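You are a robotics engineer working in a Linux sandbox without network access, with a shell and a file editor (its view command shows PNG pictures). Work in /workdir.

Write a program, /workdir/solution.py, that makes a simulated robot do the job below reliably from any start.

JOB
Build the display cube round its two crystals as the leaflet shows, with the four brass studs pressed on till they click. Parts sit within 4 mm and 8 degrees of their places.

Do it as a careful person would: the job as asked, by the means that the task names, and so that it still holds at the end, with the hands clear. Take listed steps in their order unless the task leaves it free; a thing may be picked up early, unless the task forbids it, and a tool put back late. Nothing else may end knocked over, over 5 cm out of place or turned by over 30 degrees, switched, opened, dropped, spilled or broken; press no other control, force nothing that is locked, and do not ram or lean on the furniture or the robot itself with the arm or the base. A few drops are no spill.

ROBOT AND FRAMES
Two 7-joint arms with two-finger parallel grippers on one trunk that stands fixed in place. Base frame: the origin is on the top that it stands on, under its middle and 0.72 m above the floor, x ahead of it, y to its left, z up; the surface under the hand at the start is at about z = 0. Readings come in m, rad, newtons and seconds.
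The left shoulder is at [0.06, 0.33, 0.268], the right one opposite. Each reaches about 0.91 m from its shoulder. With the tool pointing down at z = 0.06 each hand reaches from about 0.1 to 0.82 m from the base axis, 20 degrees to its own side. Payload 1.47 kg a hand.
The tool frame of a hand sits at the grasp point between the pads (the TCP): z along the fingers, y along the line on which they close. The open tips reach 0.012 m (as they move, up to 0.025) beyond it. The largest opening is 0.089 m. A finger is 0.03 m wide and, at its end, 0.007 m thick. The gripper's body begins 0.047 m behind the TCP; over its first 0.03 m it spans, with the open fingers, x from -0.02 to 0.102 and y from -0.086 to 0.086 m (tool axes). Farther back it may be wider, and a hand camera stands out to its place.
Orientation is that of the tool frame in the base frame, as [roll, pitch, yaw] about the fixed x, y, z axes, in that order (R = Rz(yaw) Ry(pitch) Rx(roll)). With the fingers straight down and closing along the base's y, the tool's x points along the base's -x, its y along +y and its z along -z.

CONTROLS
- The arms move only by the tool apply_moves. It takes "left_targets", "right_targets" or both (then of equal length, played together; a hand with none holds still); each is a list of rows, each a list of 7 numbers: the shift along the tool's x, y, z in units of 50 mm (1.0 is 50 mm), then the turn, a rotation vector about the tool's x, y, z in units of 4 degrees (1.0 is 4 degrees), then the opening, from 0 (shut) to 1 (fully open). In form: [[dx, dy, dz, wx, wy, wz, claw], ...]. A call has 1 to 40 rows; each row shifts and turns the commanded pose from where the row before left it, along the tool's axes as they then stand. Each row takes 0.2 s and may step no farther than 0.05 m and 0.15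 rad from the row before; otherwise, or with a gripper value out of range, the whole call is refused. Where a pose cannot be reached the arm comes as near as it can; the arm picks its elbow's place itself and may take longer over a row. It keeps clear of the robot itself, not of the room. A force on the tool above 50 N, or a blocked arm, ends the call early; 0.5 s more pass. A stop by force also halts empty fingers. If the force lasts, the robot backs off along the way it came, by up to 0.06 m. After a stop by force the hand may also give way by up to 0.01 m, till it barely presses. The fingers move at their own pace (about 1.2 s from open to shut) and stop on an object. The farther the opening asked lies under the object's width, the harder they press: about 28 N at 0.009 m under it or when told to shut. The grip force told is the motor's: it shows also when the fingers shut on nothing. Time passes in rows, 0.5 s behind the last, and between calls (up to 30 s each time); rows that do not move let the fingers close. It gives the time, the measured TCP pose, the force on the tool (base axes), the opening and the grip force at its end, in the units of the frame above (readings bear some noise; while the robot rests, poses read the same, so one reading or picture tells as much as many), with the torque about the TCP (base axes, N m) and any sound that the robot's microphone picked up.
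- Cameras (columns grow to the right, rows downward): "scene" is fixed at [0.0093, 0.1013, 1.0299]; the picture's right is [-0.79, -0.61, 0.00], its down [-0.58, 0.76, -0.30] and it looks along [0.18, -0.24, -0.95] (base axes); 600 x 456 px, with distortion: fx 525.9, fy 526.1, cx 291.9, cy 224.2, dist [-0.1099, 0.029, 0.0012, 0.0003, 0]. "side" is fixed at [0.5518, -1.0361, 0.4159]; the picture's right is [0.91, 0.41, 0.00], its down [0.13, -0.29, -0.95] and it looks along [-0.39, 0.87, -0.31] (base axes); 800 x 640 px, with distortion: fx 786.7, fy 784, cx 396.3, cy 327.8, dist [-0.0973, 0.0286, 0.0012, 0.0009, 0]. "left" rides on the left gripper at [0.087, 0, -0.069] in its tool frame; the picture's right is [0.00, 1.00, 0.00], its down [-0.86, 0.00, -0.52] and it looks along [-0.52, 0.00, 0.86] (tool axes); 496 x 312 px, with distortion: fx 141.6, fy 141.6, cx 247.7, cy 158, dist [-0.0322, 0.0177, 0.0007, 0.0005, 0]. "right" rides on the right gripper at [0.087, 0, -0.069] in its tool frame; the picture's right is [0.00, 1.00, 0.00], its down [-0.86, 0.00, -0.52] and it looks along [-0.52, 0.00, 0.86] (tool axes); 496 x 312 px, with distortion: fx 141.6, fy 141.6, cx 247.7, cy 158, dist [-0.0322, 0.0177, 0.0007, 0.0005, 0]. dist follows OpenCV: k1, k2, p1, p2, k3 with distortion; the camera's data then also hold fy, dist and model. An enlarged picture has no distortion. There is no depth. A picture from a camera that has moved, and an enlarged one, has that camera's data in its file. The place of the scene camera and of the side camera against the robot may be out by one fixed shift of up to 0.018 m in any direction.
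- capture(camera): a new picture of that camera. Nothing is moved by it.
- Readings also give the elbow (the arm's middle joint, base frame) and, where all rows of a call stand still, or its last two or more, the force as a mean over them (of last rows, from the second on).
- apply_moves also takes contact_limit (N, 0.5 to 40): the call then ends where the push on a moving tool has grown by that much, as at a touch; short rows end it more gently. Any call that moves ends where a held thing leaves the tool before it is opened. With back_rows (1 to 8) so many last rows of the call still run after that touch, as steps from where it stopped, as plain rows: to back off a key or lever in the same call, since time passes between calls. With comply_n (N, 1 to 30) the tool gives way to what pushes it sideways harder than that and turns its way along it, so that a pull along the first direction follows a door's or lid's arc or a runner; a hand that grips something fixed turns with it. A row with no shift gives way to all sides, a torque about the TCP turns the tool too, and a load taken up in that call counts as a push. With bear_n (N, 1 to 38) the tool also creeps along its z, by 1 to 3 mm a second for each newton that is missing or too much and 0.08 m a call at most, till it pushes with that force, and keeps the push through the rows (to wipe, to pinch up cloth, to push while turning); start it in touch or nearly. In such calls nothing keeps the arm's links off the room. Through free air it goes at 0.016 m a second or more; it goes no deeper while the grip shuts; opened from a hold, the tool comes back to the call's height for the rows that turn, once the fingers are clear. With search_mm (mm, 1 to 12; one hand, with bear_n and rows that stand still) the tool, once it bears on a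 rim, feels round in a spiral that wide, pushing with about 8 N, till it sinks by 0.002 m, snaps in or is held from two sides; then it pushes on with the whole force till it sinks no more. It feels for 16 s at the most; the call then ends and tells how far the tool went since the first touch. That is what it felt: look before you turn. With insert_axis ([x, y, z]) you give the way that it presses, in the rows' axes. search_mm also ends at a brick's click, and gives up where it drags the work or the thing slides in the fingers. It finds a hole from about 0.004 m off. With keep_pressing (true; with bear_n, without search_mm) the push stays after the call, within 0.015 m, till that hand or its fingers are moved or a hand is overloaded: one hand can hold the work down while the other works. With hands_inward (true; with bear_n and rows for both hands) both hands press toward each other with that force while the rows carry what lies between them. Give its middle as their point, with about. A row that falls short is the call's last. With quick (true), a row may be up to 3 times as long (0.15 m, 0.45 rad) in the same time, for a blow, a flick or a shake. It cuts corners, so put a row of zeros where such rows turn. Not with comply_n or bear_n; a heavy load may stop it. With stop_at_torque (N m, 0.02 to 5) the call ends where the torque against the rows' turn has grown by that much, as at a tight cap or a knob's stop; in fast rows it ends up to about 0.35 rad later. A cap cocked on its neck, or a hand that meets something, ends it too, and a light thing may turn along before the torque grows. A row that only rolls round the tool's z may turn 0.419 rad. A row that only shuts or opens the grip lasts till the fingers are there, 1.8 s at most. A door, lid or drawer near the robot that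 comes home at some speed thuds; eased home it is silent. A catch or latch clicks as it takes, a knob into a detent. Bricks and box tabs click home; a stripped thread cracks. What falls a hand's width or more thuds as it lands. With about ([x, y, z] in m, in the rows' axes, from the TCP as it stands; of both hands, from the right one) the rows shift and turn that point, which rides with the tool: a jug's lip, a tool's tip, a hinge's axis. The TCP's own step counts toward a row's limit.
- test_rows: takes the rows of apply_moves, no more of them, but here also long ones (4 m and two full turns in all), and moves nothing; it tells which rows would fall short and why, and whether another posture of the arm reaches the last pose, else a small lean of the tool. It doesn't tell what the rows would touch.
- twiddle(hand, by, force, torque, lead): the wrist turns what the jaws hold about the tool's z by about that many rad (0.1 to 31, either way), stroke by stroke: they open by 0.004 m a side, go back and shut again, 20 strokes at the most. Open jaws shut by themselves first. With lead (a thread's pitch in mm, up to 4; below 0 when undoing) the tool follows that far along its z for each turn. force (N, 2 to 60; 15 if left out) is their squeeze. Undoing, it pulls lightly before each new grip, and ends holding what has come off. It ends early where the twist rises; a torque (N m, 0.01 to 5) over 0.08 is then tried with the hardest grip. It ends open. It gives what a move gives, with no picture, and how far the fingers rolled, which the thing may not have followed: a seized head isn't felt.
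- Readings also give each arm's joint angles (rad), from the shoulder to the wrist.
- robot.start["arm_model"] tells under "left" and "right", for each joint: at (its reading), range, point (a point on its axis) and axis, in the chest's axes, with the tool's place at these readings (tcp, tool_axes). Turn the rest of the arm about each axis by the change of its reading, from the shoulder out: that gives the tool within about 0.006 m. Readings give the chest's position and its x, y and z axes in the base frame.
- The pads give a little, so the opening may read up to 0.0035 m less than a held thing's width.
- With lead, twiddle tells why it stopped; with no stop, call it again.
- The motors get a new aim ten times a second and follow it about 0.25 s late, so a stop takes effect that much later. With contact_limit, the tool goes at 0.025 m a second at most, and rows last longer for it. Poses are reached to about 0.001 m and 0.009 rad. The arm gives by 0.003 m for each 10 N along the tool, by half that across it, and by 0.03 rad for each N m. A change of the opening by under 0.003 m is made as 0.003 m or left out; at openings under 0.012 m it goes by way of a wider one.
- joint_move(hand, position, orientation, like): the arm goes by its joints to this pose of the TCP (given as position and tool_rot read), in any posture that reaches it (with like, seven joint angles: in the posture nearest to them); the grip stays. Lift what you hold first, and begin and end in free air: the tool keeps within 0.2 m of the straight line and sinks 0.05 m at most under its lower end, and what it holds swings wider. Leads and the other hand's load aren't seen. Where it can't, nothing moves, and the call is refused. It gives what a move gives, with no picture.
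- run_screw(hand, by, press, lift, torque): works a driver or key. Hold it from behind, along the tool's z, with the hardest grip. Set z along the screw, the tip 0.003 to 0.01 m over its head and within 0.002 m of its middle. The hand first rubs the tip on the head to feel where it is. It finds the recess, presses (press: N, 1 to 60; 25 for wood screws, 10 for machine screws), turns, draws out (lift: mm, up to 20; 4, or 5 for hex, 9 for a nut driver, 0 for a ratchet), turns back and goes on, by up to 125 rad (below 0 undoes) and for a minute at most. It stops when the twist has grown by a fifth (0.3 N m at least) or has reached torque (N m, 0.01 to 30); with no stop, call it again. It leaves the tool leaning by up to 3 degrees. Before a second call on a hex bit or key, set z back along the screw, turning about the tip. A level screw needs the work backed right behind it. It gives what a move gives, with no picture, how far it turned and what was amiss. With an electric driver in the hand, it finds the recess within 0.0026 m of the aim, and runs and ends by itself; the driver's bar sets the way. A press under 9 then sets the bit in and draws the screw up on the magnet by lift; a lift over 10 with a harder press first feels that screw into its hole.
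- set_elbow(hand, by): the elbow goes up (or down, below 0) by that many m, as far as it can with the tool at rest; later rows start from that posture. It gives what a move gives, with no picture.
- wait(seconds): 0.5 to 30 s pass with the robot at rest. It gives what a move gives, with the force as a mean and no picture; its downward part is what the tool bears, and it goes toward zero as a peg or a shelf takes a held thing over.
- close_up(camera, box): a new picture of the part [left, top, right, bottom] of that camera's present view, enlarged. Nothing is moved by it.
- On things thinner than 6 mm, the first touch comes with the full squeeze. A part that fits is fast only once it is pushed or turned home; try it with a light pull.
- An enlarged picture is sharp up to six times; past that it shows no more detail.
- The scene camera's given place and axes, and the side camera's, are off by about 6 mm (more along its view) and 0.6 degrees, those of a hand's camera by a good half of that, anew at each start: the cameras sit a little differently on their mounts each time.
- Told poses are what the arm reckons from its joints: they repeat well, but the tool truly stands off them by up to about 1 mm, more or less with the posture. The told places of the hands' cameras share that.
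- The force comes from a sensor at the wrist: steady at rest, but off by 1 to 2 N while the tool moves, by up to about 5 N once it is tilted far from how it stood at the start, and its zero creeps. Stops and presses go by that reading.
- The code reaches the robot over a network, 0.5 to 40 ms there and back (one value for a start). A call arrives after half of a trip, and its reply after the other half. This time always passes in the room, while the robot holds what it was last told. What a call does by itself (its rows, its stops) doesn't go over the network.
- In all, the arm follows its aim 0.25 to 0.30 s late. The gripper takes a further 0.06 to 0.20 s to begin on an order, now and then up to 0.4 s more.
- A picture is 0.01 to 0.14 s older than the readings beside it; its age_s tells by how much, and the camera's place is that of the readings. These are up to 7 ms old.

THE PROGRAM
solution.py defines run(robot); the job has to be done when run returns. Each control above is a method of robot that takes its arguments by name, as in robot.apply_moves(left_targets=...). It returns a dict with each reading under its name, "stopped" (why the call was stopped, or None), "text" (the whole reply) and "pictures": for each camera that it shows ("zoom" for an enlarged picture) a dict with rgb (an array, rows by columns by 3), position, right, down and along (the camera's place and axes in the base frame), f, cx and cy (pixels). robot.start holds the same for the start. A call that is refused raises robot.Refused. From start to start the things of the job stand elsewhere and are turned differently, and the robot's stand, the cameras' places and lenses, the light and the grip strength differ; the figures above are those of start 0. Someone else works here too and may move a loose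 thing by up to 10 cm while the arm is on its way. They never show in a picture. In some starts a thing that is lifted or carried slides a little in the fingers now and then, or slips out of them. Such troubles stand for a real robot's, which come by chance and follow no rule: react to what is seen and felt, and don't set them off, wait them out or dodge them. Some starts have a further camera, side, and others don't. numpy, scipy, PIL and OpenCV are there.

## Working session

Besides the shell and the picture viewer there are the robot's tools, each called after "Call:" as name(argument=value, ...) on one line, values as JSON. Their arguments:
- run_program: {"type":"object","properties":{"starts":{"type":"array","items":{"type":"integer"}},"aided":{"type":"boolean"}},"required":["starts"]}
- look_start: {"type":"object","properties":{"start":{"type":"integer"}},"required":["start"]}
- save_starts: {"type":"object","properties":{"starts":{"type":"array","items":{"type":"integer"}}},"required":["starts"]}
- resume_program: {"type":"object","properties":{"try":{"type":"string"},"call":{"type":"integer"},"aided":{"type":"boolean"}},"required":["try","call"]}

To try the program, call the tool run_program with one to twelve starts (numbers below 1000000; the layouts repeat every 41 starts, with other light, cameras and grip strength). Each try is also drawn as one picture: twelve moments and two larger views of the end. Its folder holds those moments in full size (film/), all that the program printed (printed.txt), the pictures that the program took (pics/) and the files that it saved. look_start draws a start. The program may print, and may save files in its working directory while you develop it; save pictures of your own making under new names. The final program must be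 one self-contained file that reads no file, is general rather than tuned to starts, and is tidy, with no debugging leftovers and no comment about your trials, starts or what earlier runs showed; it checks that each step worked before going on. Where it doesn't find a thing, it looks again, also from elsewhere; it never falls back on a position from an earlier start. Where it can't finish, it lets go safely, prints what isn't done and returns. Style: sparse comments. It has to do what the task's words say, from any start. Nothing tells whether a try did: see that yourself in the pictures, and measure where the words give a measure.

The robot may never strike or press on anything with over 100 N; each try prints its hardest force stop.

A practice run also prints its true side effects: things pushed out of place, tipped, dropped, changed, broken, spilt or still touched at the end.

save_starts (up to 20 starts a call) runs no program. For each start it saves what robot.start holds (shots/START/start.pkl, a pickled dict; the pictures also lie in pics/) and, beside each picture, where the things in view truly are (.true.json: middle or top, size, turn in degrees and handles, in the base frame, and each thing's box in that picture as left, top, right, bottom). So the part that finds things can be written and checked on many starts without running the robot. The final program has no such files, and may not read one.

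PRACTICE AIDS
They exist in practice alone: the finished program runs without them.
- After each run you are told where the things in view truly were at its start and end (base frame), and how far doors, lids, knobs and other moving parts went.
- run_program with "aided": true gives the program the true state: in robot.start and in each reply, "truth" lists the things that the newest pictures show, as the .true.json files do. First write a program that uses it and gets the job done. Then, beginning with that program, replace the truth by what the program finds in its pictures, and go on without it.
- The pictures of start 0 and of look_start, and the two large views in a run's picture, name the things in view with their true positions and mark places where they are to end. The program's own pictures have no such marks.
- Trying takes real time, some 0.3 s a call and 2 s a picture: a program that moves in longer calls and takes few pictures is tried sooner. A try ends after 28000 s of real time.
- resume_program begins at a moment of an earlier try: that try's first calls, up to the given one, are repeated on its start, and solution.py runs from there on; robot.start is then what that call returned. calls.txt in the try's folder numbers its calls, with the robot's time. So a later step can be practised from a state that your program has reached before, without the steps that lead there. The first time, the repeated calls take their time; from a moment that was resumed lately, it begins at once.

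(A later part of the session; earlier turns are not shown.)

```bash
cd /workdir && cat src/f_world.py
```

```text
# ---------------------------------------------------------------- the work place

# tool: the tool in the part's frame; away: the straight way out from there; posture: the arm at that way's far end.
Way = namedtuple("Way", "cost arm grip yaw tilt tool away opening posture")
ROOMY, TIGHT, AWKWARD = range(3)  # how little room a plan makes do with
STEEP = (0, .2, -.2, .35, -.35, .5, -.5, .65, -.65, .8, .95, 1.1)


class Bench:
    """The robot, the things round it, and the ways to reach them."""

    def __init__(self, robot):
        self.robot = robot
        self.arms = left, right = [Arm(robot, name) for name in HANDS]
        left.other, right.other = right, left
        shoulders = [arm.kin.shoulder for arm in self.arms]
        left.stand = right.stand = self.stand = stand_blocks(shoulders)
        left.guard = right.guard = guard_balls(shoulders)
        self.parts, self.lost, self.builders = [], [], []
        self.rng = np.random.default_rng(0)

    def every(self, kind):
        return [p for p in self.parts if p.kind.base is kind]

    def the(self, kind):
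        return next(iter(self.every(kind)), None)

    def holder(self, part):
        return next((arm for arm in self.arms if arm.load and arm.load.part is part), None)

    def shift(self, part, pose):
        """Notes a part's new pose; what is built on the plinth goes along with that."""
        change = pose @ inv(part.pose)
        for p in self.parts:
            if p is part or (p.placed and part.kind is PLINTH):
                p.pose = change @ p.pose

    def blinds(self, view, posture=None):
        """The robot as balls that may hide things from this camera."""
        balls = [[.006 - .224 * z, 0, .1 + z, .034] for z in np.arange(0, .7, .03)]
        balls += [[-.14, 0, .8, .09], [0, 0, .02, .056], [0, 0, .07, .05]]
        balls += [[x, 0, .1, .036] for x in (-.07, -.035, .03, .055)]
        for arm in self.arms:
            x, y, _ = arm.kin.shoulder
            balls += [[x, y, z, .056] for z in (.04, .08, .12, .16)] + [[x, y, 0, .07], [x - .065, y, .025, .04]]
            balls += list((arm.body(posture)[:len(LINK)] if arm is view.arm else arm.body()) + [0, 0, 0, .008])
            if arm.load:
                load, T = arm.load.part.kind.balls(), view.tool if arm is view.arm else arm.T
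                balls += list(np.c_[put(T @ arm.load.pose, load[:, :3]), load[:, 3] + .005])
        balls = np.array(balls)
        return balls[norm(balls[:, :3] - view.T[:3, 3]) > balls[:, 3] + .01]

    def walls(self):
        """Bounds the work place, which lies before the leaflet: what is behind and beside it is kept clear of."""
        blocks = [block(frame(), (-1.35, 0, 0), (2, 6, 4))]
        if self.the(SHEET) is None:
            return blocks + [block(frame(), (1.6, 0, 0), (2, 6, 4)), block(frame(), (0, 1.47, 0), (6, 2, 4))]
        T = self.the(SHEET).pose
        left = min(-.6, put(inv(T), self.arms[0].kin.shoulder)[0] - .14)
        return blocks + [block(T, (0, 1.1, 0), (6, 2, 4)), block(T, (left - 1, 0, 0), (2, 6, 4)),
                         block(T, (1.66, 0, 0), (2, 3, .32)), block(T, (1.55, 0, 0), (2, .26, .62))]

    def obstacles(self, without=None, above=0.0):
        blocks = [b for p in self.parts if p is not without and not self.holder(p) for b in p.blocks()] + self.walls()
        return [b for b in blocks if inv(b[0])[2, 3] + np.abs(b[0][:3, 2]) @ b[1] > above]

    def resting(self, arm):
        """A folded posture, turned as far out of the other arm's way as the room allows."""
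        q = np.tile(vec(0, -.5, 0, 1.9, 0, 1.74, 0), (9, 1))
        q[:, 0] = np.linspace(-1.2, .4, 9)
        space = Space(arm, self.obstacles(), MAX_GAP, alone=True)
        return q[np.argmax(np.minimum(space.room(q), .012))]

    def way(self, arm, part, pose, grip, yaws, tilt, level=ROOMY):
        """The best way for this hand to come in on the part standing at pose, or None."""
        if norm(pose[:2, 3] - arm.kin.shoulder[:2]) > .9:
            return None
        things, other = self.obstacles(part, pose[2, 3] + grip.tips - .001), self.resting(arm.other)
        tools = np.array([grasp(grip, yaw, tilt) for yaw in yaws])
        for opening in ([grip.width + .016], [grip.width + .009], [grip.width + .009, MAX_GAP])[level]:
            closing = [hand_balls(gap) for gap in np.arange(grip.width, opening - .02, .014)]
            space = Space(arm, things, opening, np.vstack(closing) if closing else None,
                          .004 if level == ROOMY else .0015, other)
            free = np.flatnonzero(space.hand_room(pose @ tools) > 0)
            for i, q, cost in space.postures(pose @ tools[free], arm.q)[:10]:
                goal = pose @ tools[free[i]]
                slanted = [-goal[:3, 2]] if abs(tilt) > .25 and pose[2, 3] < .005 else []
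                for direction in [UP] + slanted:
                    away = part.kind.lift * direction
                    outside = space.slide(q, moved(goal, away))
                    if outside is not None:
                        return Way(cost, arm, grip, yaws[free[i]], tilt, tools[free[i]], away, opening, outside)
        return None

    @staticmethod
    def yaws(yaw, level=ROOMY):
        return np.linspace(0, 2 * np.pi, (12, 36, 72)[level], False) if yaw is None else [yaw, yaw + np.pi]

    def carry_plan(self, part, target, arms, level, relay=False):
        """The best way to pick the part such that the same grip can also set it down at target."""
        kind, best, price = part.kind, None, np.inf
        for tilt in STEEP if relay or level == AWKWARD else kind.tilts:
            for arm in arms:
                for rank, grip in enumerate([*kind.grips, *(kind.spare_grips if relay else ())]):
                    extra = 2 * abs(tilt) + .5 * rank
                    pick = extra + .4 < price and self.way(arm, part, part.pose, grip, self.yaws(grip.yaw, level),
                                                           tilt, level)
                    if not pick or pick.cost + extra + .2 > price:
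                        continue
                    place = self.way(arm, part, target, grip, self.yaws(None if relay else grip.yaw), tilt,
                                     min(level, TIGHT))
                    if place and pick.cost + place.cost + extra < price:
                        best, price = pick, pick.cost + place.cost + extra
        return best

    def free_spots(self, part):
        """Open places on the table, the roomiest near the plinth first."""
        x, y = np.meshgrid(np.arange(-.42, .48, .02), np.arange(-.5, -.14, .02))
        spots = put(self.the(SHEET).pose, np.c_[x.ravel(), y.ravel(), np.full(x.size, .004)])
        room = np.min([distance(b, spots) for b in self.obstacles(part) + self.stand], 0) - part.kind.radius
        folded = np.min([norm(spots[:, :2] - at) for at in ([0, 0], *[a.kin.shoulder[:2] for a in self.arms])], 0)
        worth = np.minimum(room, .06) + .3 * np.minimum(folded, .22) - .05 * norm(spots - self.the(PLINTH).at)
        chosen = []
        for k in np.argsort(-worth):
            if room[k] > .02 and all(norm(spots[k] - c) > .05 for c in chosen):
                chosen.append(spots[k])
        return [flat(*c[:2]) for c in chosen[:6]]

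    def in_reach(self, part, level):
        return any(self.way(arm, part, part.pose, grip, self.yaws(grip.yaw, level), tilt, level)
                   for tilt in STEEP for arm in self.arms for grip in [*part.kind.grips, *part.kind.spare_grips])

    def relay_plan(self, part, target, level):
        """For a part that no one grip can bring to its place: a way to pick it, and a spot to take it from anew."""
        home = part.pose
        for spot in self.free_spots(part) if self.in_reach(part, level) else ():
            part.pose = spot
            onward = self.carry_plan(part, target, self.builders, level)
            part.pose = home
            pick = onward and self.carry_plan(part, spot, self.arms, level, relay=True)
            if pick:
                return pick, spot
        return None, None

    def plan(self, parts, target):
        """One of the parts, a way to pick it, and the spot where it must first be set down, if any."""
        for level in (ROOMY, TIGHT, AWKWARD):
            for part in parts:
                pick = self.carry_plan(part, target, self.builders, level)
                if pick:
                    return part, pick, None
            for part in parts:
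                pick, spot = (None, None) if part.kind.upright_pane else self.relay_plan(part, target, level)
                if pick:
                    return part, pick, spot
        raise Trouble(f"no hand can take the {parts[0].kind.name}")

    def shift_plan(self, part, spots):
        """The part, a way to pick it, and one of the spots to take it to."""
        for level in (ROOMY, TIGHT, AWKWARD):
            for spot in spots:
                pick = self.carry_plan(part, spot, self.arms, level, relay=True)
                if pick:
                    return part, pick, spot
        raise Trouble(f"no hand can take the {part.kind.name}")

    def turn_plan(self, part):
        """A way to pick a fallen part, and a spot and tilt of the hand at which it will be nearer to upright."""
        (grip,), spots = part.kind.grips, self.free_spots(part)
        low, high = 0 if grip.corner else -.42, 1.15
        for less in (0, .15, .3, .6, 1.1):
            turn = min(part.kind.lean, high - low - less)
            for level, arm in [(level, arm) for level in (ROOMY, TIGHT, AWKWARD) for arm in self.builders]:
                for yaw, start, end in ((0, low + less, low + less + turn), (np.pi, high - less, high - less - turn),
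                                        (0, low, low + turn)):
                    pick = self.way(arm, part, part.pose, grip, self.yaws(None, level) if part.kind.round else [yaw], start, level)
                    for spot in spots if pick else ():
                        if self.way(arm, part, spot, grip, self.yaws(None), end):
                            return part, pick, spot, end
        raise Trouble(f"no hand can take the fallen {part.kind.name}")
```

```bash
cd /workdir && cat src/i_job.py
```

```text
# ---------------------------------------------------------------- handling parts

class Load:
    def __init__(self, part, way, pose):
        self.part, self.way, self.pose, self.home = part, way, pose, part.pose
        self.across = 1 if way.grip.yaw == ALONG else 0  # the part's axis along which the fingers close
        self.box = self.view = self.taken = None  # its picture and pose when it was taken
        self.slide, self.fits = 0.0, False


class Handler(Finder):
    def sight(self, arm, part):
        """Measures a loose part from where the hand is; tells whether it is there."""
        kind = part.kind
        view = arm.zoom(round_about(part.corners(), .012))
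        turns = [0] if kind.round else np.radians(np.arange(-90, 90, 7.5) if kind is CLIP else [-4, -2, 0, 2, 4])
        reach, give = .012, (.003, .003, 1e-5, 1e-4, 1e-4, 1e-4 if kind.round else .06)
        if kind.upright_pane:
            reach, give = (.01, 0), (.003, 1e-4, 1e-5, 1e-4, .02, .06)
        score, pose = sweep(kind.shape, [view], part.pose, reach, .001, turns)
        pose, quality = fit(kind.shape, [view], pose, give)
        snap("sight " + kind.name, view, (kind.shape, pose))  # DEBUG
        log("  sight", kind.name, mm(pose), "off", mm(inv(part.pose) @ pose), round(score, 2), round(quality, 2), terr(kind, pose))  # DEBUG
        if quality > .45:
            part.pose = pose
        return quality > .45

    def pick(self, parts, plan):
        """Takes up one of the parts as plan says; gives the arm and the rest of the plan."""
        for _ in range(5):
            part, way, *onward = plan(parts)
            parts, kind, arm = [part], part.kind, way.arm
            log("pick", kind.name, round(np.degrees(kind.lean)), arm.name, way.tilt, way.grip.width, round(way.opening - way.grip.width, 3), "relay" if onward[0] is not None else "", onward[1:], max(a.reply["time"] for a in self.arms))  # DEBUG
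            self.make_room(arm)
            arm.grip(way.opening)
            self.travel(arm, way.posture)
            planned = part.pose
            if not self.sight(arm, part):
                arm.shunned.append(way.posture)
                raise Lost(part)
            if norm(planned[:3, 3] - part.at) < .004 and norm(turn_between(planned, part.pose)) < .08:
                break
        goal = part.pose @ way.tool
        outside = moved(goal, way.away)
        if arm.glide(outside) and arm.glide(goal, contact_limit=6):
            arm.grip(0)
            if kind.round:
                part.pose = part.pose @ flat(0, 0, way.yaw - ACROSS)
            arm.load = Load(part, way, inv(arm.T) @ part.pose)
        log("  gap", arm.gap, arm.force, mm(inv(goal) @ arm.T), arm.reply["stopped"])  # DEBUG
        if not (arm.load and arm.holding()):
            arm.load = None
            arm.shunned.append(way.posture)
            arm.grip(way.opening)
            arm.glide(outside)
            raise Lost(part)
        self.centre_load(arm)
        arm.glide(outside, step=.012)
        log("  lifted", arm.gap, arm.force, arm.reply["stopped"])  # DEBUG
        self.confirm_hold(arm)
        return arm, *onward

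    def centre_load(self, arm):
        """The fingers square the part up and centre it; the picture tells where along them it lies."""
        load = arm.load
        kind, side = load.part.kind, load.across
        pose = load.pose.copy()
        pose[1, 3] = 0
        axis = pose[:3, side] * np.sign(pose[1, side])
        if load.way.grip.yaw is not None or kind.round:
            pose[:3, :3] = rot(np.cross(axis, [0, 1, 0])) @ pose[:3, :3]
        load.box = arm.camera_at(arm.T).box_round(round_about(load.part.corners(), .008))
        load.view = arm.view(load.box)
        give = vec(.001, 1e-5 if kind.upright_pane else .001, 1e-5, 1e-4, 1e-4, 1e-4)
        give[side] = .0005
        seen, quality = fit(kind.shape, [load.view], arm.T @ pose, give)
        snap("grip " + kind.name, load.view, (kind.shape, seen))  # DEBUG
        log("  grip", mm(inv(arm.T @ pose) @ seen), round(quality, 2), terr(kind, seen))  # DEBUG
        load.pose = inv(arm.T) @ seen if quality > .45 else pose
        load.taken = arm.T @ load.pose

    def check_load(self, arm):
        """Notes how far the part has slid in the fingers."""
        self.confirm_hold(arm)
        load = arm.load
        view = arm.view(load.box)
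        slide, alike = slide_between(load.part.kind.shape, load.taken, load.view, view)
        if alike > .3:
            load.pose = inv(arm.T) @ moved(arm.T @ load.pose, (load.slide - slide) * UP)
            load.slide = slide
        snap("load " + load.part.kind.name, view, (load.part.kind.shape, arm.T @ load.pose))  # DEBUG
        log("  load", round(slide * 1e3, 1), round(alike, 2), arm.gap, terr(load.part.kind, arm.T @ load.pose))  # DEBUG

    def check_foot(self, arm):
        """Measures the foot of a pane that hangs from the fingers."""
        kind, pose = arm.load.part.kind, arm.T @ arm.load.pose
        shape, ends = foot_shape(kind), put(pose, np.outer([-.5, .5], [0, kind.body[0][1], 0]))
        view = arm.zoom(ends[[np.argmin(norm(ends - put(arm.T, arm.eye[:3, 3])))]])
        _, seen = sweep(shape, [view], pose, (.001, .009), .0005)
        seen, quality = fit(shape, [view], seen, (.0005, .002, 1e-5, 1e-5, 1e-5, 1e-5), (.001, .0007))
        snap("foot " + kind.name, view, (shape, seen))  # DEBUG
        log("  foot", mm(inv(pose) @ seen), round(quality, 2), terr(kind, seen))  # DEBUG
        if quality > .5:
            arm.load.pose = inv(arm.T) @ seen

    def bring(self, arm, target, any_turn=False, tilt=None):
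        """Carries the load to above its place; gives the part's turn there and the way out."""
        load = arm.load
        grip, part = load.way.grip, load.part
        self.make_room(arm)
        yaws, tilt = self.yaws(None if any_turn else grip.yaw), load.way.tilt if tilt is None else tilt
        way = self.way(arm, part, target, grip, yaws, tilt) or self.way(arm, part, target, grip, yaws, tilt, TIGHT)
        if not way:
            raise Stuck(f"the {part.kind.name} can't be brought to its place")
        self.travel(arm, way.posture)
        return flat(0, 0, way.yaw - (ACROSS if part.kind.round else load.way.yaw)), way

    def let_go(self, arm, way):
        load = arm.load
        arm.press(arm.T, 1)
        self.confirm_hold(arm)
        load.part.pose = arm.T @ load.pose
        arm.grip(way.opening)
        arm.load = None
        arm.glide(moved(arm.aim, way.away), step=.012)

    def set_down(self, arm, spot):
        part = arm.load.part
        turn, way = self.bring(arm, spot, any_turn=not part.kind.upright_pane)
        self.check_load(arm)
        goal = spot @ turn @ inv(arm.load.pose)
        arm.glide(moved(goal, (.026 if part.kind.upright_pane else .008) * UP))
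        arm.glide(moved(goal, -.005 * UP), step=.001, contact_limit=3)
        log("  set down", mm(inv(spot @ turn) @ arm.T @ arm.load.pose), arm.force, arm.reply["stopped"])  # DEBUG
        self.let_go(arm, way)
        part.pose = flat(*part.at[:2], yaw_of(part.pose), spot[2, 3])

    def stand_up(self, part):
        """Turns a fallen part toward upright, about the line on which the fingers close, and sets it down."""
        arm, spot, tilt = self.pick([part], lambda _: self.turn_plan(part))
        _, way = self.bring(arm, spot, True, tilt)
        self.confirm_hold(arm)
        goal = spot @ way.tool
        goal = moved(goal, -put(goal @ arm.load.pose, part.kind.shape.corners)[:, 2].min() * UP)
        arm.glide(moved(goal, .012 * UP), contact_limit=6)
        arm.glide(moved(goal, -.005 * UP), step=.001, contact_limit=3)
        log("  stood", mm(inv(goal) @ arm.T), arm.force, arm.reply["stopped"])  # DEBUG
        snap("stood", arm.view(arm.load.box), (part.kind.shape, arm.T @ arm.load.pose))  # DEBUG
        self.let_go(arm, way)
        part.pose = flat(*part.at[:2])
        raise Lost(part)

    def put_aside(self, arm):
        """Sets the load down again: a pane in its slot, anything else on an open spot or where it came from."""
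        load = arm.load
        for spot in ([] if load.part.kind.upright_pane else self.free_spots(load.part)) + [load.home]:
            try:
                return self.set_down(arm, spot)
            except (Stuck, NoWay):
                continue
        raise Trouble(f"there is nowhere to put the {load.part.kind.name}")


# ---------------------------------------------------------------- the job

class Place:
    """Where one part belongs: on the part of another place, or midway between several."""

    def __init__(self, kind, bases, offset):
        self.kind, self.bases, self.offset = kind, bases, offset
        self.part, self.clicked = None, False

    def holds(self, part):
        off = inv(self.pose()) @ part.pose
        square = self.kind.round or abs(wrap(yaw_of(off), np.pi)) < .12
        return part.kind is self.kind and norm(off[:2, 3]) < .004 and abs(off[2, 3]) < .004 and lean_of(off) < .04 and square

    def pose(self):
        poses = [base.part.pose @ self.offset for base in self.bases]
        at = np.array([T[:3, 3] for T in poses])
        if len(poses) == 1:
            return flat(*at[0, :2], yaw_of(poses[0]), at[0, 2])
        along = at[2:].mean(0) - at[:2].mean(0)
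        return flat(*at.mean(0)[:2], np.arctan2(along[1], along[0]), at[:, 2].mean())


class Job(Handler):
    def __init__(self, robot):
        super().__init__(robot)
        self.ground = ground = Place(PLINTH, [], None)
        self.unseated = None
        sides = [Place(SIDE, [ground], flat(x, 0, 0, FLOOR)) for x in (-SIDE_X, SIDE_X)]
        clips = [Place(CLIP, [side], flat(0, y, 0, PANE_HEIGHT)) for side in sides for y in (-TAB_Y, TAB_Y)]
        self.places = [Place(TALL, [ground], flat(-RING_X, RING_Y, 0, FLOOR)),
                       Place(SQUAT, [ground], flat(RING_X, RING_Y, 0, FLOOR)),
                       Place(MIRROR, [ground], flat(0, BACK_Y, np.pi / 2, FLOOR)), *sides, *clips,
                       Place(TOP, clips, flat(0, 0, 0, CLIP_BODY)),
                       *[Place(STUD, [clip], flat(0, 0, 0, CLIP_BODY + GLASS)) for clip in clips]]

    def measure(self, arm, part, view, reach):
        """Measures the plinth, or a part that is already on it; tells whether it was seen."""
        kind, screens, windows = part.kind, self.screens(part), (.0015, .001, .0007)
        give = {PLINTH: vec(.001, .001, 1e-5, 1e-5, 1e-5, .005), SIDE: vec(.0005, .001, 1e-5, 1e-5, .015, .005),
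                CLIP: vec(.002, .002, 1e-5, 1e-5, 1e-5, .02), TOP: vec(.002, .002, .001, .005, .005, .01)
                }.get(kind, vec(.001, .001, .001, .01, .01, 1e-5 if kind.round else .01))
        if kind.upright_pane and abs(put(inv(part.pose), view.T[:3, 3])[0]) < .03:
            give[1], reach = 1e-5, (reach, 0)
        pose, quality = fit(kind.shape, [view], part.pose, give, windows, screens)
        _, start = sweep(kind.shape, [view], part.pose, reach, .001, screens=screens)
        other, merit = fit(kind.shape, [view], start, give, windows, screens)
        if merit > quality + .12:
            pose, quality = other, merit
        snap("measure " + kind.name, view, (kind.shape, pose))  # DEBUG
        log("  measure", kind.name, mm(inv(self.the(PLINTH).pose) @ pose), round(quality, 2), terr(kind, pose))  # DEBUG
        if quality > .4:
            self.shift(part, pose)
        return quality > .4

    def fit_in(self, arm, place):
        part, plinth = arm.load.part, self.the(PLINTH)
        kind = part.kind
        turn, way = self.bring(arm, place.pose())
        if not self.measure(arm, plinth, arm.zoom(plinth.corners()), .006):
            arm.shunned.append(way.posture)
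            raise Lost(plinth)
        play = .0035 if kind is STUD else .002
        arm.heard = ""

        def goal(height):
            return moved(place.pose() @ flat(*aside) @ turn @ inv(arm.load.pose), height * UP)

        def short():
            self.confirm_hold(arm)
            log("  at", mm(inv(place.pose() @ turn) @ arm.T @ arm.load.pose), arm.force, arm.gap)  # DEBUG
            if (arm.T @ arm.load.pose)[2, 3] - place.pose()[2, 3] > play:
                self.check_load(arm)
            return (arm.T @ arm.load.pose)[2, 3] - place.pose()[2, 3]

        for aside in .0013 * vec([0, 0], [0, 0], [0, 1], [0, -1], [1, 0], [-1, 0], [1, 1], [-1, -1], [1, -1], [-1, 1]):
            arm.glide(goal(kind.depth + .018), contact_limit=6)
            self.check_load(arm)
            if kind.upright_pane:
                self.check_foot(arm)
            view = arm.zoom(round_about(np.vstack([base.part.corners() for base in place.bases]), .005))
            for base in place.bases:
                self.measure(arm, base.part, view, .003)
            arm.settle(goal(kind.depth + .016))
            arm.glide(goal(-.003), step=.001, contact_limit=3)
            if kind.upright_pane:
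                if short() < kind.depth - .0035:
                    arm.bear_down(goal(0), 3)
                    break
            elif short() < kind.depth - .002 or kind in SMALL:
                arm.bear_down(goal(0), 4)
                arm.bear_down(goal(0), 7)
                if short() > play + .001 and kind in SMALL:
                    arm.feel_in(10)
                if short() < play:
                    break
            log("  MISSED")  # DEBUG
            arm.glide(moved(arm.aim, .015 * UP), step=.005)
        else:
            arm.glide(goal(kind.lift), step=.012)
            raise Stuck(f"the {kind.name} doesn't go in")
        self.let_go(arm, way)
        part.pose = moved(part.pose, (place.pose()[2, 3] - part.at[2]) * UP)
        place.clicked = "snap" in arm.heard
        if not self.measure(arm, part, arm.zoom(round_about(part.corners(), .01)), .003) and not kind.upright_pane:
            raise Lost(part)
        self.finish(arm, part, place)

    def finish(self, arm, part, place):
        if part.kind.upright_pane:
            self.inspect(arm, part, place)
        if part.kind is STUD and not place.clicked:
            self.click_home(arm, part)
        part.placed, place.part = True, part

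    def inspect(self, arm, pane, place):
        """Looks at a pane from the side, to see that it stands square in its channel and where along it."""
        plinth = self.the(PLINTH)
        sides = [down(yaw_of(pane.pose) + a + b, tilt) for b in (0, .4, -.4) for tilt in (0, .3, -.3) for a in (0, np.pi)]
        goals = [frame(pane.at + .06 * UP - R @ vec(-.025, 0, .135), R) for R in sides]
        found = self.space(arm, .012).postures(goals, arm.q)
        if not found:
            return
        arm.grip(MAX_GAP)
        self.travel(arm, min(found, key=lambda f: f[2] + .05 * f[0])[1])
        self.measure(arm, plinth, arm.zoom(plinth.corners()), .003)
        view, shape, screens = arm.zoom(round_about(pane.corners(), .015)), pane.kind.shape, self.screens()
        seat = place.pose() @ flat(0, 0, np.pi * (abs(wrap(yaw_of(pane.pose) - yaw_of(place.pose()))) > 1))
        pose, quality = fit(shape, [view], seat, (.0003, .002, 1e-5, 1e-5, .015, .005), screens=screens)
        _, start = sweep(shape, [view], moved(seat, .011 * UP), .012, .002, np.radians(range(-14, 15, 2)), screens, (1, 2))
        other, merit = fit(shape, [view], start, (.0003, .002, .002, .03, .01, .005), (.003, .002, .001, .0007), screens)
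        snap("inspect", view, (shape, pose))  # DEBUG
        log("  inspect", mm(inv(seat) @ pose), round(quality, 2), terr(pane.kind, pose), mm(inv(seat) @ other), round(merit, 2))  # DEBUG
        if merit > max(quality + .15, .45) and (lean_of(other) > .05 or other[2, 3] > seat[2, 3] + .005):
            pane.pose = other
            raise Stuck(f"the {pane.kind.name} isn't down in its channel")
        if quality > .4:
            pane.pose = pose

    def click_home(self, arm, stud):
        """Presses the stud on with the shut fingertips."""
        R, above, arm.heard = arm.aim[:3, :3], arm.aim, ""
        lowest = vec(-.0135 * np.sign(R[2, 0]) * (abs(R[2, 0]) > .1), 0, tip_of(0))
        for _ in range(2):
            pose = frame(stud.at + STUD.height * UP - R @ lowest, R)
            arm.grip(0)
            arm.glide(moved(pose, .012 * UP))
            arm.glide(moved(pose, -.004 * UP), step=.002, contact_limit=4)
            log("  touch", mm(inv(pose) @ arm.T), arm.force)  # DEBUG
            for force in (7, 13, 19, 25, 31, 36):
                arm.press(pose, force)
                log("  press", force, mm(inv(pose) @ arm.T), arm.force)  # DEBUG
                if "snap" in arm.heard:
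                    break
            arm.press(pose, 1)
            arm.glide(above)
            arm.grip(.04)
            self.measure(arm, stud, arm.zoom(round_about(stud.corners(), .01)), .003)
            if "snap" in arm.heard:
                return
        raise Stuck("the stud doesn't click")

    def fetch(self, place):
        """Takes up a part for this place, or does what has to come before that."""
        target = place.pose()
        loose = sorted((p for p in self.every(place.kind) if not p.placed), key=lambda p: norm(p.at - target[:3, 3]))
        fallen = [p for p in loose if p.kind.lean]
        if place.holds(loose[0]) and loose[0] is not self.unseated:
            _, way, _ = self.plan(loose[:1], target)
            self.make_room(way.arm)
            self.travel(way.arm, way.posture)
            self.finish(way.arm, loose[0], place)
        elif fallen:
            self.stand_up(fallen[0])
        else:
            arm, spot = self.pick(loose, lambda parts: self.plan(parts, target))
            arm.load.fits = spot is None
            if spot is not None:
                self.set_down(arm, spot)

    def clear_site(self):
        """Moves a small part that the walls would put out of reach to an open spot; tells whether there was one."""
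        for part in self.every(CLIP) + self.every(STUD):
            self.parts.append(Part(CUBE, self.the(PLINTH).pose))
            shut_in, spots = not self.in_reach(part, TIGHT), self.free_spots(part)
            self.parts.pop()
            if shut_in and self.in_reach(part, TIGHT):
                self.set_down(*self.pick([part], lambda _: self.shift_plan(part, spots)))
                return True
        return False

    def hints(self, part, place):
        """Where a part that has just been lost is likely to be."""
        near = part.kind is place.kind and norm((part.at - place.pose()[:3, 3])[:2]) < .03
        return [place.pose()] if near else [part.pose] if part.kind.base in SMALL else []

    def step(self, place):
        arm = next((a for a in self.arms if a.load), None)
        if self.lost and (arm is None or self.lost[0].kind is PLINTH):
            self.find_again(self.hints(self.lost[0], place))
        elif arm and (self.lost or not arm.load.fits):
            self.put_aside(arm)
        elif arm:
            self.fit_in(arm, place)
        elif not (place.kind is MIRROR and self.clear_site()):
            self.fetch(place)

    def build(self):
        self.prepare()
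        self.ground.part = self.the(PLINTH)
        for place in self.places:
            for _ in range(24):
                try:
                    self.step(place)
                except Lost as trouble:
                    log("LOST", trouble)  # DEBUG
                    tell(self.robot, trouble.part.kind.name)  # DEBUG
                    self.lost += [trouble.part] * (trouble.part not in self.lost)
                except Stuck as trouble:
                    log("TROUBLE", trouble)  # DEBUG
                    self.unseated = min(self.every(place.kind), key=lambda p: norm(p.at - place.pose()[:3, 3]))
                    for arm in self.arms:
                        if arm.load:
                            arm.load.fits = False
                except NoWay as trouble:
                    log("TROUBLE", trouble)  # DEBUG
                if place.part:
                    break
            else:
                raise Trouble(f"the {place.kind.name} doesn't get to its place")

    def stand_back(self):
        """Sets down what a hand still holds and takes both hands away."""
        for arm in sorted(self.arms, key=lambda a: a.load is None):
            try:
                if arm.load:
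                    self.put_aside(arm)
                self.rise(arm)
                self.make_room(arm.other)
            except Trouble as trouble:
                print(trouble)


def run(robot):
    robot = Spy(robot)  # DEBUG
    job = Job(robot)
    try:
        job.build()
    except (Trouble, robot.Refused) as trouble:
        print("stopped:", trouble)
    job.stand_back()
    left = [place.kind.name for place in job.places if place.part is None]
    print("not done: " + ", ".join(left) if left else "the cube is built")
```

```bash
cd /workdir && cat src/hh_find.py src/h_move.py
```

```text
# ---------------------------------------------------------------- looking round

BIG, PANES, SMALL = (PLINTH, RACK, TOP), (MIRROR, SIDE), (TALL, SQUAT, STUD, CLIP)
KIT = BIG + PANES + SMALL


class Finder(Mover):
    def look(self, view, table=None):
        return Look(view, self.blinds(view), table)

    def first_look(self):
        """Finds the leaflet, which marks out the work place."""
        looks = [self.look(View(self.robot.start["pictures"][a.name], a)) for a in self.arms]
        looks.append(self.look(View(self.robot.start["pictures"]["scene"])))
        ahead = norm((GRID[..., :2] - [.3, 0]) / [.4, .8]) < 1
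        plinth = scan(PLINTH, looks, ahead, 1)[0][1]
        found = [sweep(SHEET.shape, [look.view for look in looks], pose, (.1, .03), .01, np.radians(range(-8, 9, 2)))
                 for _, pose in scan(SHEET, looks, ahead & (norm(GRID - plinth[:3, 3]) < .6), 3)]
        self.parts.append(Part(SHEET, max(found, key=lambda f: f[0])[1]))

    def in_view(self, view, cells, posture=None):
        """Which of these places on the table the camera shows well."""
        eye = view.T[:3, 3]
        seen = view.inside(view.pixels(cells), 8) & (norm(cells - eye) < 1.6 * eye[2])
        seen &= in_sight(view, cells, self.blinds(view, posture) + [0, 0, 0, .012])
        for part in self.parts:
            if part.kind.height > .06 and not self.holder(part):
                seen &= ~part.kind.shape.bulk.hides(put(inv(part.pose), cells), put(inv(part.pose), eye))
        return seen

    def next_outlook(self, cells, wanted, used):
        """The arm and posture whose camera shows most of what is wanted, from a place not used yet."""
        sheet, best = self.the(SHEET).pose, (0.0, None, None)
        for arm in self.arms:
            spots = [put(sheet, [x, y, .38]) for x in np.arange(-.3, .5, .13) for y in (-.24, -.36, -.48, -.6)]
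            spots = [p for p in spots if .18 < norm(p[:2] - arm.kin.shoulder[:2]) < .56
                     and all(norm(p - eye) > .05 for eye in used)]
            turns = [down(yaw_of(sheet) + k * np.pi / 2, .8) for k in range(4)]
            goals = [frame(p - R @ arm.eye[:3, 3], R) for p in spots for R in turns]
            tried = set()
            for i, q, cost in self.space(arm, .02).postures(goals, arm.q):
                if i not in tried:
                    tried.add(i)
                    gain = wanted @ self.in_view(arm.camera_at(goals[i]), cells, q) / (1.5 + cost)
                    best = max(best, (gain, arm, q), key=lambda b: b[0])
        return best[1:]

    def look_round(self, near=None):
        """Pictures of the work place from one outlook after another: the whole view and its enlarged parts."""
        x, y = np.meshgrid(np.arange(-.42, .56, .025), np.arange(-.68, -.04, .025))
        cells = put(self.the(SHEET).pose, np.c_[x.ravel(), y.ravel(), np.full(x.size, .005)])
        cells = cells[np.min([distance(b, cells) for b in self.stand + self.the(SHEET).blocks()], 0) > 0]
        wanted, used = np.where(cells[:, 0] > -.02, 1.0, .2), []
        if near is not None:
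            wanted *= np.where(norm(cells[:, :2] - near[:2]) < .14, 1, .03)
        for arm in self.arms:
            self.rise(arm)
        for _ in range(9):
            arm, posture = self.next_outlook(cells, wanted, used)
            if arm is None:
                return
            used.append(put(arm.kin.fk(posture), arm.eye[:3, 3]))
            try:
                self.travel(arm, posture)
            except NoWay:
                continue
            whole = self.look(arm.view())
            seen = self.in_view(whole.view, cells)
            uv, size, tiles = whole.view.pixels(cells), whole.view.size * .36, []
            least = .02 * (wanted @ seen)
            for corner in np.stack(np.meshgrid(*[[0, .32, .64]] * 2), -1).reshape(-1, 2) * whole.view.size:
                inside = seen & ((uv > corner + 2) & (uv < corner + size - 2)).all(1)
                if wanted @ inside > least:
                    tiles.append(self.look(arm.view([*map(float, corner), *map(float, corner + size)]), whole.table))
            around = whole.view.pixels(round_about(np.vstack([cells, cells + .03 * UP]), .015))
            wanted[seen] *= np.where(whole.view.inside(around).reshape(8, -1).all(0), .15, .7)[seen]
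            log("outlook", arm.name, mm(whole.view.T), len(tiles), (wanted > .5).sum(), arm.reply["time"])  # DEBUG
            yield whole, tiles

    def work_zone(self, points):
        x, y, _ = np.moveaxis(put(inv(self.the(SHEET).pose), points), -1, 0)
        return (x > -.5) & (x < .58) & (y > -.75) & (y < .06) & (points[..., 0] > -.09)

    def spot_big(self, kind, whole, tiles):
        views = [tile.view for tile in tiles]
        turns = [a + b for a in (-6, -3, 0, 3, 6) for b in range(0, 360, {PLINTH: 180, RACK: 90, TOP: 360}[kind])]
        last = [(.5, p.pose) for p in self.lost if p.kind is kind]
        for score, pose in scan(kind, [whole], self.work_zone(GRID), 2) + last:
            if score > .25:
                seen = align(kind, views, pose, .036, .004, turns)
                yield seen._replace(merit=seen.merit * np.sqrt(score))

    def spot_panes(self, rack, tiles):
        """The panes that stand in the slots of a rack at this pose."""
        for kind, slot in zip((MIRROR, SIDE, SIDE), SLOTS):
            seen = align(kind, [tile.view for tile in tiles], rack @ slot, .01, .002, (-2, 0, 2))
            if seen.merit > .2:
                yield seen._replace(pose=rack @ slot)

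    def spot_small(self, tile):
        view = tile.view
        bare = view.open & (tile.fine(self.work_zone(tile.ground)) > .5)
        for part in self.parts:
            if part.placed or part.kind.base not in SMALL:
                bare &= ~silhouette(view, part.kind.shape.bodies, part.pose, .003)
        for kind, blob, middle in tile.blobs(bare):
            at = view.on_level(middle, .55 * kind.height)[0]
            seen = align(kind, [view], flat(*at[:2]), .008, .001, [0] if kind.round else range(0, 180, 10))
            shape = silhouette(view, kind.shape.solids, seen.pose)
            if shape.any() and bare[shape].mean() > .75 and blob[shape].mean() > .22:
                yield seen._replace(merit=seen.merit * shape[blob].mean() ** 2)

    def spot_fallen(self, kind, tile):
        """Where this kind may lie, any way up: on the table or on one of the big parts."""
        view = tile.view
        for under in [None] + [p for p in self.parts if p.kind in BIG and not self.holder(p)]:
            if under is None:
                z, bare = 0.0, tile.fine(self.work_zone(tile.ground)) > .5
                covers = [(p.kind.shape.bodies, p.pose) for p in self.parts]
            else:
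                z = under.at[2] + SURFACE[under.kind]
                bare = silhouette(view, [brick(*under.kind.body[0][:2], 0, .015)], moved(under.pose, SURFACE[under.kind] * UP))
                covers = [([s for s in p.kind.shape.solids if s.rings[..., 2].max() > SURFACE.get(p.kind, 0)], p.pose)
                          for p in self.parts]
            for solids, pose in covers:
                bare &= ~silhouette(view, solids, pose, .002)
            bare &= view.open
            for tint, blob, middle in tile.blobs(bare, z) if bare.sum() > 400 else ():
                if tint is kind or {tint, kind} == {STUD, SQUAT}:
                    for form in kind.forms:
                        at = view.on_level(middle, z + form.height / 2)[0]
                        seen = align(form, [view], flat(*at[:2], 0, z), .008, .002)
                        shape = silhouette(view, form.shape.solids, seen.pose)
                        yield seen._replace(merit=seen.merit * shape[blob].mean() * min(4 * blob[shape].mean(), 1))

    def screens(self, without=None):
        return [(s, p.pose) for p in self.parts if p.placed and p is not without for s in p.kind.shape.solids] + [
            (s, a.T @ a.load.pose) for a in self.arms if a.load and a.load.part is not without
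            for s in a.load.part.kind.shape.solids]

    def close_views(self, kind, pose):
        """Enlarged pictures, from two sides, of where such a part may be."""
        points = round_about(put(pose, kind.shape.corners), .025)
        at, back = points.mean(0), .075 + max(kind.radius, kind.height / 2)
        goals = [frame(at - R @ vec(0, 0, back + rise), R) for rise in (0, .05, .11, .17)
                 for tilt in (.1, .45, -.2) for R in [down(yaw, tilt) for yaw in self.yaws(None)]]
        views, screens = [], self.screens()
        for arm in sorted(self.builders, key=lambda a: norm(a.T[:3, 3] - at)):
            eyes = np.array([put(goal, arm.eye[:3, 3]) for goal in goals])
            usable = np.array([not any(s.hides(put(inv(T), [at]), put(inv(T), eye)) for s, T in screens) for eye in eyes])
            space = Space(arm, self.obstacles(), MAX_GAP, margin=.012, other=self.resting(arm.other))
            while len(views) < 2:
                for view in views:
                    usable &= norm(unit(eyes - at) - unit(view.T[:3, 3] - at)) > .55
                found = [(cost + .012 * i, q) for i, q, cost in space.postures(goals, arm.q) if usable[i]]
                if not found:
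                    break
                self.make_room(arm)
                arm.grip(MAX_GAP)
                self.travel(arm, min(found, key=lambda f: f[0])[1])
                views.append(arm.zoom(points))
        return views

    def examine(self, kind, pose):
        """Looks closely for a part that rests near pose, any way up; gives it, or None."""
        views, screens = self.close_views(kind, pose), self.screens()
        if kind is TOP:
            found = [align(TOP, views, moved(pose, rise * UP), .03, .003, range(-20, 21, 2), screens) for rise in (0, .007, .014)]
            start = max(found, key=lambda s: s.merit).pose
            pose, quality = fit(TOP.shape, views, start, (.004, .004, .004, .08, .08, .04), (.006, .004, .002, .001), screens)
            found = [Sighting(quality - .2, TOP, pose)]
        else:
            turns = None if kind in SMALL else [0]
            found = [align(form, views, pose, .015, min(.001 + .03 * form.radius, .002), turns, screens) for form in kind.forms]
        merit, form, pose = max(found, key=lambda s: s.merit)
        log("  examine", kind.name, [(round(np.degrees(s.kind.lean)), round(s.merit, 2)) for s in found], mm(pose), terr(form, pose))  # DEBUG
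        [snap("examine " + kind.name, view, (form.shape, pose)) for view in views]  # DEBUG
        if merit > .3 and all(norm(pose[:3, 3] - p.at) > .012 for p in self.every(kind)):
            return Part(form, pose)
        return None

    def search(self, kind, near):
        """Looks round for a small part that has been moved or has fallen."""
        tried = [p.at for p in self.parts if p.kind.base in SMALL]
        for _, tiles in self.look_round(near):
            keep("look_%d" % max(a.reply["time"] for a in self.arms), [_, *tiles])  # DEBUG
            for merit, form, pose in sorted((s for t in tiles for s in self.spot_fallen(kind, t)), key=lambda s: -s.merit):
                if merit > .2 and all(norm(pose[:3, 3] - at) > .016 for at in tried):
                    log("  guess", round(merit, 2), round(np.degrees(form.lean)), mm(pose), terr(form, pose))  # DEBUG
                    tried.append(pose[:3, 3])
                    part = self.examine(kind, pose)
                    if part:
                        return part
        raise Trouble(f"can't find the {kind.name}")

    def missing(self, kinds):
        return [kind for kind in kinds if len(self.every(kind)) < kind.count]

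    def adopt(self, sightings, least):
        """Takes the best sightings for parts, as long as they are short of the kit and stand free."""
        for merit, kind, pose in sorted(sightings, key=lambda s: -s.merit):
            log("   seen", kind.name, round(merit, 2), mm(pose)) if merit > .12 and self.lost and kind is self.lost[0].kind else 0  # DEBUG
            gap = .018 if kind in SMALL else .04
            if merit > least and self.missing([kind]) and all(
                    norm(pose[:3, 3] - p.at) > gap for p in self.parts if (p.kind in SMALL) == (kind in SMALL)):
                self.parts.append(Part(kind, pose))

    def renew_rack(self, outlooks):
        """Finds the rack together with the panes that are still in it."""
        out = sum(p.placed or self.holder(p) is not None for p in self.parts if p.kind in PANES)
        found = []
        for whole, tiles in outlooks:
            for rack in self.spot_big(RACK, whole, tiles):
                panes = list(self.spot_panes(rack.pose, tiles))
                found += [(rack.merit + sum(p.merit for p in panes), [rack, *panes])] * (len(panes) + out == len(SLOTS))
        if found:
            self.parts = [p for p in self.parts if p.placed or self.holder(p) or p.kind not in (RACK, *PANES)]
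            self.parts += [Part(s.kind, s.pose) for s in max(found, key=lambda f: f[0])[1]]

    def recognise(self, outlooks, fresh):
        """Adds the missing parts from these pictures; tells whether the kit is complete then."""
        self.adopt([s for kind in self.missing((PLINTH, TOP)) for o in fresh for s in self.spot_big(kind, *o)], .18)
        if self.missing(PANES):
            self.renew_rack(fresh)
        if self.missing(SMALL) and not self.missing(BIG):
            self.adopt([s for _, tiles in outlooks for tile in tiles for s in self.spot_small(tile)], .28)
        return not self.missing(KIT)

    def survey(self, near=None):
        """Looks round till all of the kit is found; gives the pictures."""
        outlooks = []
        for outlook in self.look_round(near):
            outlooks.append(outlook)
            keep("look_%d" % self.arms[0].other.reply["time"] + "_%d" % self.arms[0].reply["time"], [outlook[0], *outlook[1]]) if near is not None else 0  # DEBUG
            if self.recognise(outlooks, [outlook]):
                return outlooks
        raise Trouble("can't find the " + ", the ".join(kind.name for kind in self.missing(KIT)))

    def review(self, outlooks):
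        """Goes through the pictures again, now that the cameras' mounts are known."""
        sheet, known = self.the(SHEET), self.parts
        views = [tile.view for _, tiles in outlooks for tile in tiles]
        pose, quality = fit(SHEET.shape, views, sheet.pose, (.01, .01, 1e-5, 1e-5, 1e-5, .02), (.015, .01, .006))
        log("leaflet", mm(sheet.pose), mm(pose), quality)  # DEBUG
        sheet.pose = pose if quality > .5 else sheet.pose
        self.parts = [sheet, self.the(PLINTH)]
        if not self.recognise(outlooks, outlooks):
            self.parts = known

    def find_again(self, hints):
        """Finds the first of the lost parts, trying these poses before looking round."""
        part, kind = self.lost[0], self.lost[0].kind.base
        self.parts = [p for p in self.parts if p is not part]
        for arm in self.arms:
            self.rise(arm)
        found = next(filter(None, (self.examine(kind, pose) for pose in hints)), None)
        if found or kind in SMALL:
            self.parts.append(found or self.search(kind, part.at))
        else:
            self.survey(part.at)
        if kind is PLINTH:
            found = self.the(PLINTH)
            self.parts[self.parts.index(found)] = part
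            self.shift(part, found.pose)
        del self.lost[0]

    def prepare(self):
        self.first_look()
        for _ in range(4):
            self.parts, self.builders = [self.the(SHEET)], []
            outlooks = self.survey()
            log("surveyed", *[(p.kind.name[:2], terr(p.kind, p.pose)) for p in self.parts])  # DEBUG
            try:
                for arm in self.arms:
                    self.calibrate(arm)
            except (Lost, NoWay) as trouble:
                log("LOST", trouble)  # DEBUG
                continue
            self.review(outlooks)
            log("reviewed", *[(p.kind.name[:2], terr(p.kind, p.pose)) for p in self.parts])  # DEBUG
            return
        raise Trouble("the plinth can't be measured")


# ---------------------------------------------------------------- moving about

class Mover(Bench):
    def space(self, arm, margin):
        load = None
        if arm.load:
            load = arm.load.part.kind.balls()
            load[:, :3] = put(arm.load.pose, load[:, :3])
        return Space(arm, self.obstacles(arm.load and arm.load.part), load=load, margin=margin)

    def confirm_hold(self, arm):
        if arm.load and not arm.holding():
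            part, arm.load = arm.load.part, None
            part.pose = flat(*arm.T[:2, 3])
            log("  DROPPED", part.kind.name, mm(arm.T), arm.reply["stopped"])  # DEBUG
            raise Lost(part)

    def travel(self, arm, posture):
        """Takes the arm, with what it holds, to this posture by a clear route."""
        for _ in range(4):
            path = (self.space(arm, .012).route(arm.q, posture, self.rng)
                    or self.space(arm, .006).route(arm.q, posture, self.rng))
            if path is None:
                break
            there = arm.swing(path, self.space(arm, .006))
            self.confirm_hold(arm)
            if there:
                return
        arm.shunned.append(posture)
        raise NoWay(f"the {arm.name} arm finds no way")

    def rise(self, arm):
        """Takes the hand straight up from among the things, as far as that is clear."""
        for height in (.2, .16, .12):
            goal = moved(arm.T, (height - arm.T[2, 3]) * UP)
            if height > arm.T[2, 3] + .01 and self.space(arm, 0).slide(arm.q, goal) is not None:
                arm.glide(goal)
                return

    def make_room(self, arm):
        rest = self.resting(arm.other)
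        if np.abs(arm.other.q - rest).max() > .2:
            if Space(arm.other, []).room(rest)[0] < .01:
                self.travel(arm, self.resting(arm))
            self.travel(arm.other, rest)

    def stations(self, arm):
        """Postures from which the camera sees the plinth from all round, from near and far."""
        space = Space(arm, self.obstacles(), MAX_GAP, margin=.012, other=self.resting(arm.other))
        near, over, far = (0, vec(.05, 0, .085)), (.6, vec(0, 0, .15)), (.3, vec(-.05, 0, .29))
        chosen = []
        for k, first in enumerate((near, over, far, near, over, near, far, over)):
            goals = [frame(self.the(PLINTH).at + (RIM + rise) * UP - R @ back, R)
                     for tilt, back in (first, near, over) for rise in (0, .04)
                     for R in [down(k * np.pi / 4 + d, tilt) for d in (0, .3, -.3)]]
            found = space.postures(goals, chosen[-1] if chosen else arm.q)
            chosen += [min(found, key=lambda f: f[2] + .1 * f[0])[1]] if found else []
        return chosen

    def calibrate(self, arm):
        """Finds how the hand's camera sits on its mount, by looking at the plinth from several sides."""
        plinth = self.the(PLINTH)
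        stations = self.stations(arm)
        if len(stations) < 4:
            return
        self.make_room(arm)
        arm.grip(MAX_GAP)
        sights, known, height = [], plinth.pose, 0.0
        for k, posture in enumerate(sorted(stations, key=lambda q: q[6])):
            self.travel(arm, posture)
            view = arm.zoom(round_about(plinth.corners(), .012))
            pose, quality = seek_plinth(view, moved(plinth.pose, height * UP))
            snap("cal", view, (PLINTH.shape, pose))  # DEBUG
            log("cal", arm.name, mm(pose), round(quality, 2))  # DEBUG
            if quality > .7:
                sights.append((view, match(PLINTH.shape, view, pose, .001)))
                plinth.pose, height = flat(*pose[:2, 3], yaw_of(pose)), pose[2, 3]
            elif k > len(sights) or len(stations) == 4:
                raise Lost(plinth)
        spread = vec(.004, .004, .006, .008, .008, .008, .01, .01, .001, .002, .002, .05)

        def errors(x):
            pose, mount = plinth.pose @ nudge(x[6:] * spread[6:]), nudge(x[:6] * spread[:6])
            return np.concatenate([.3 * x] + [.3 * misfit(v, pose, m, v.told @ mount) for v, m in sights])

        best = least_squares(errors, np.zeros(12), loss="soft_l1", f_scale=.5)
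        log("mount", best.x * spread * 1e3, np.median(np.abs(best.fun)) / .3, np.percentile(np.abs(best.fun), 90) / .3)  # DEBUG
        if np.percentile(np.abs(best.fun), 85) > .3 * 1.6:
            raise Lost(plinth)
        arm.mount = best.x[:6] * spread[:6]
        seen = plinth.pose @ nudge(best.x[6:] * spread[6:])
        shift = seen[:3, 3] - known[:3, 3]
        if not self.builders or norm(shift) > .005:
            shift[:2] = 0
        arm.bias = arm.bias + shift
        arm.T, arm.aim = moved(arm.T, -shift), moved(arm.aim, -shift)
        plinth.pose = flat(*(seen[:3, 3] - shift)[:2], yaw_of(seen))
        log("bias", arm.bias * 1e3, mm(plinth.pose))  # DEBUG
        self.builders.append(arm)
```

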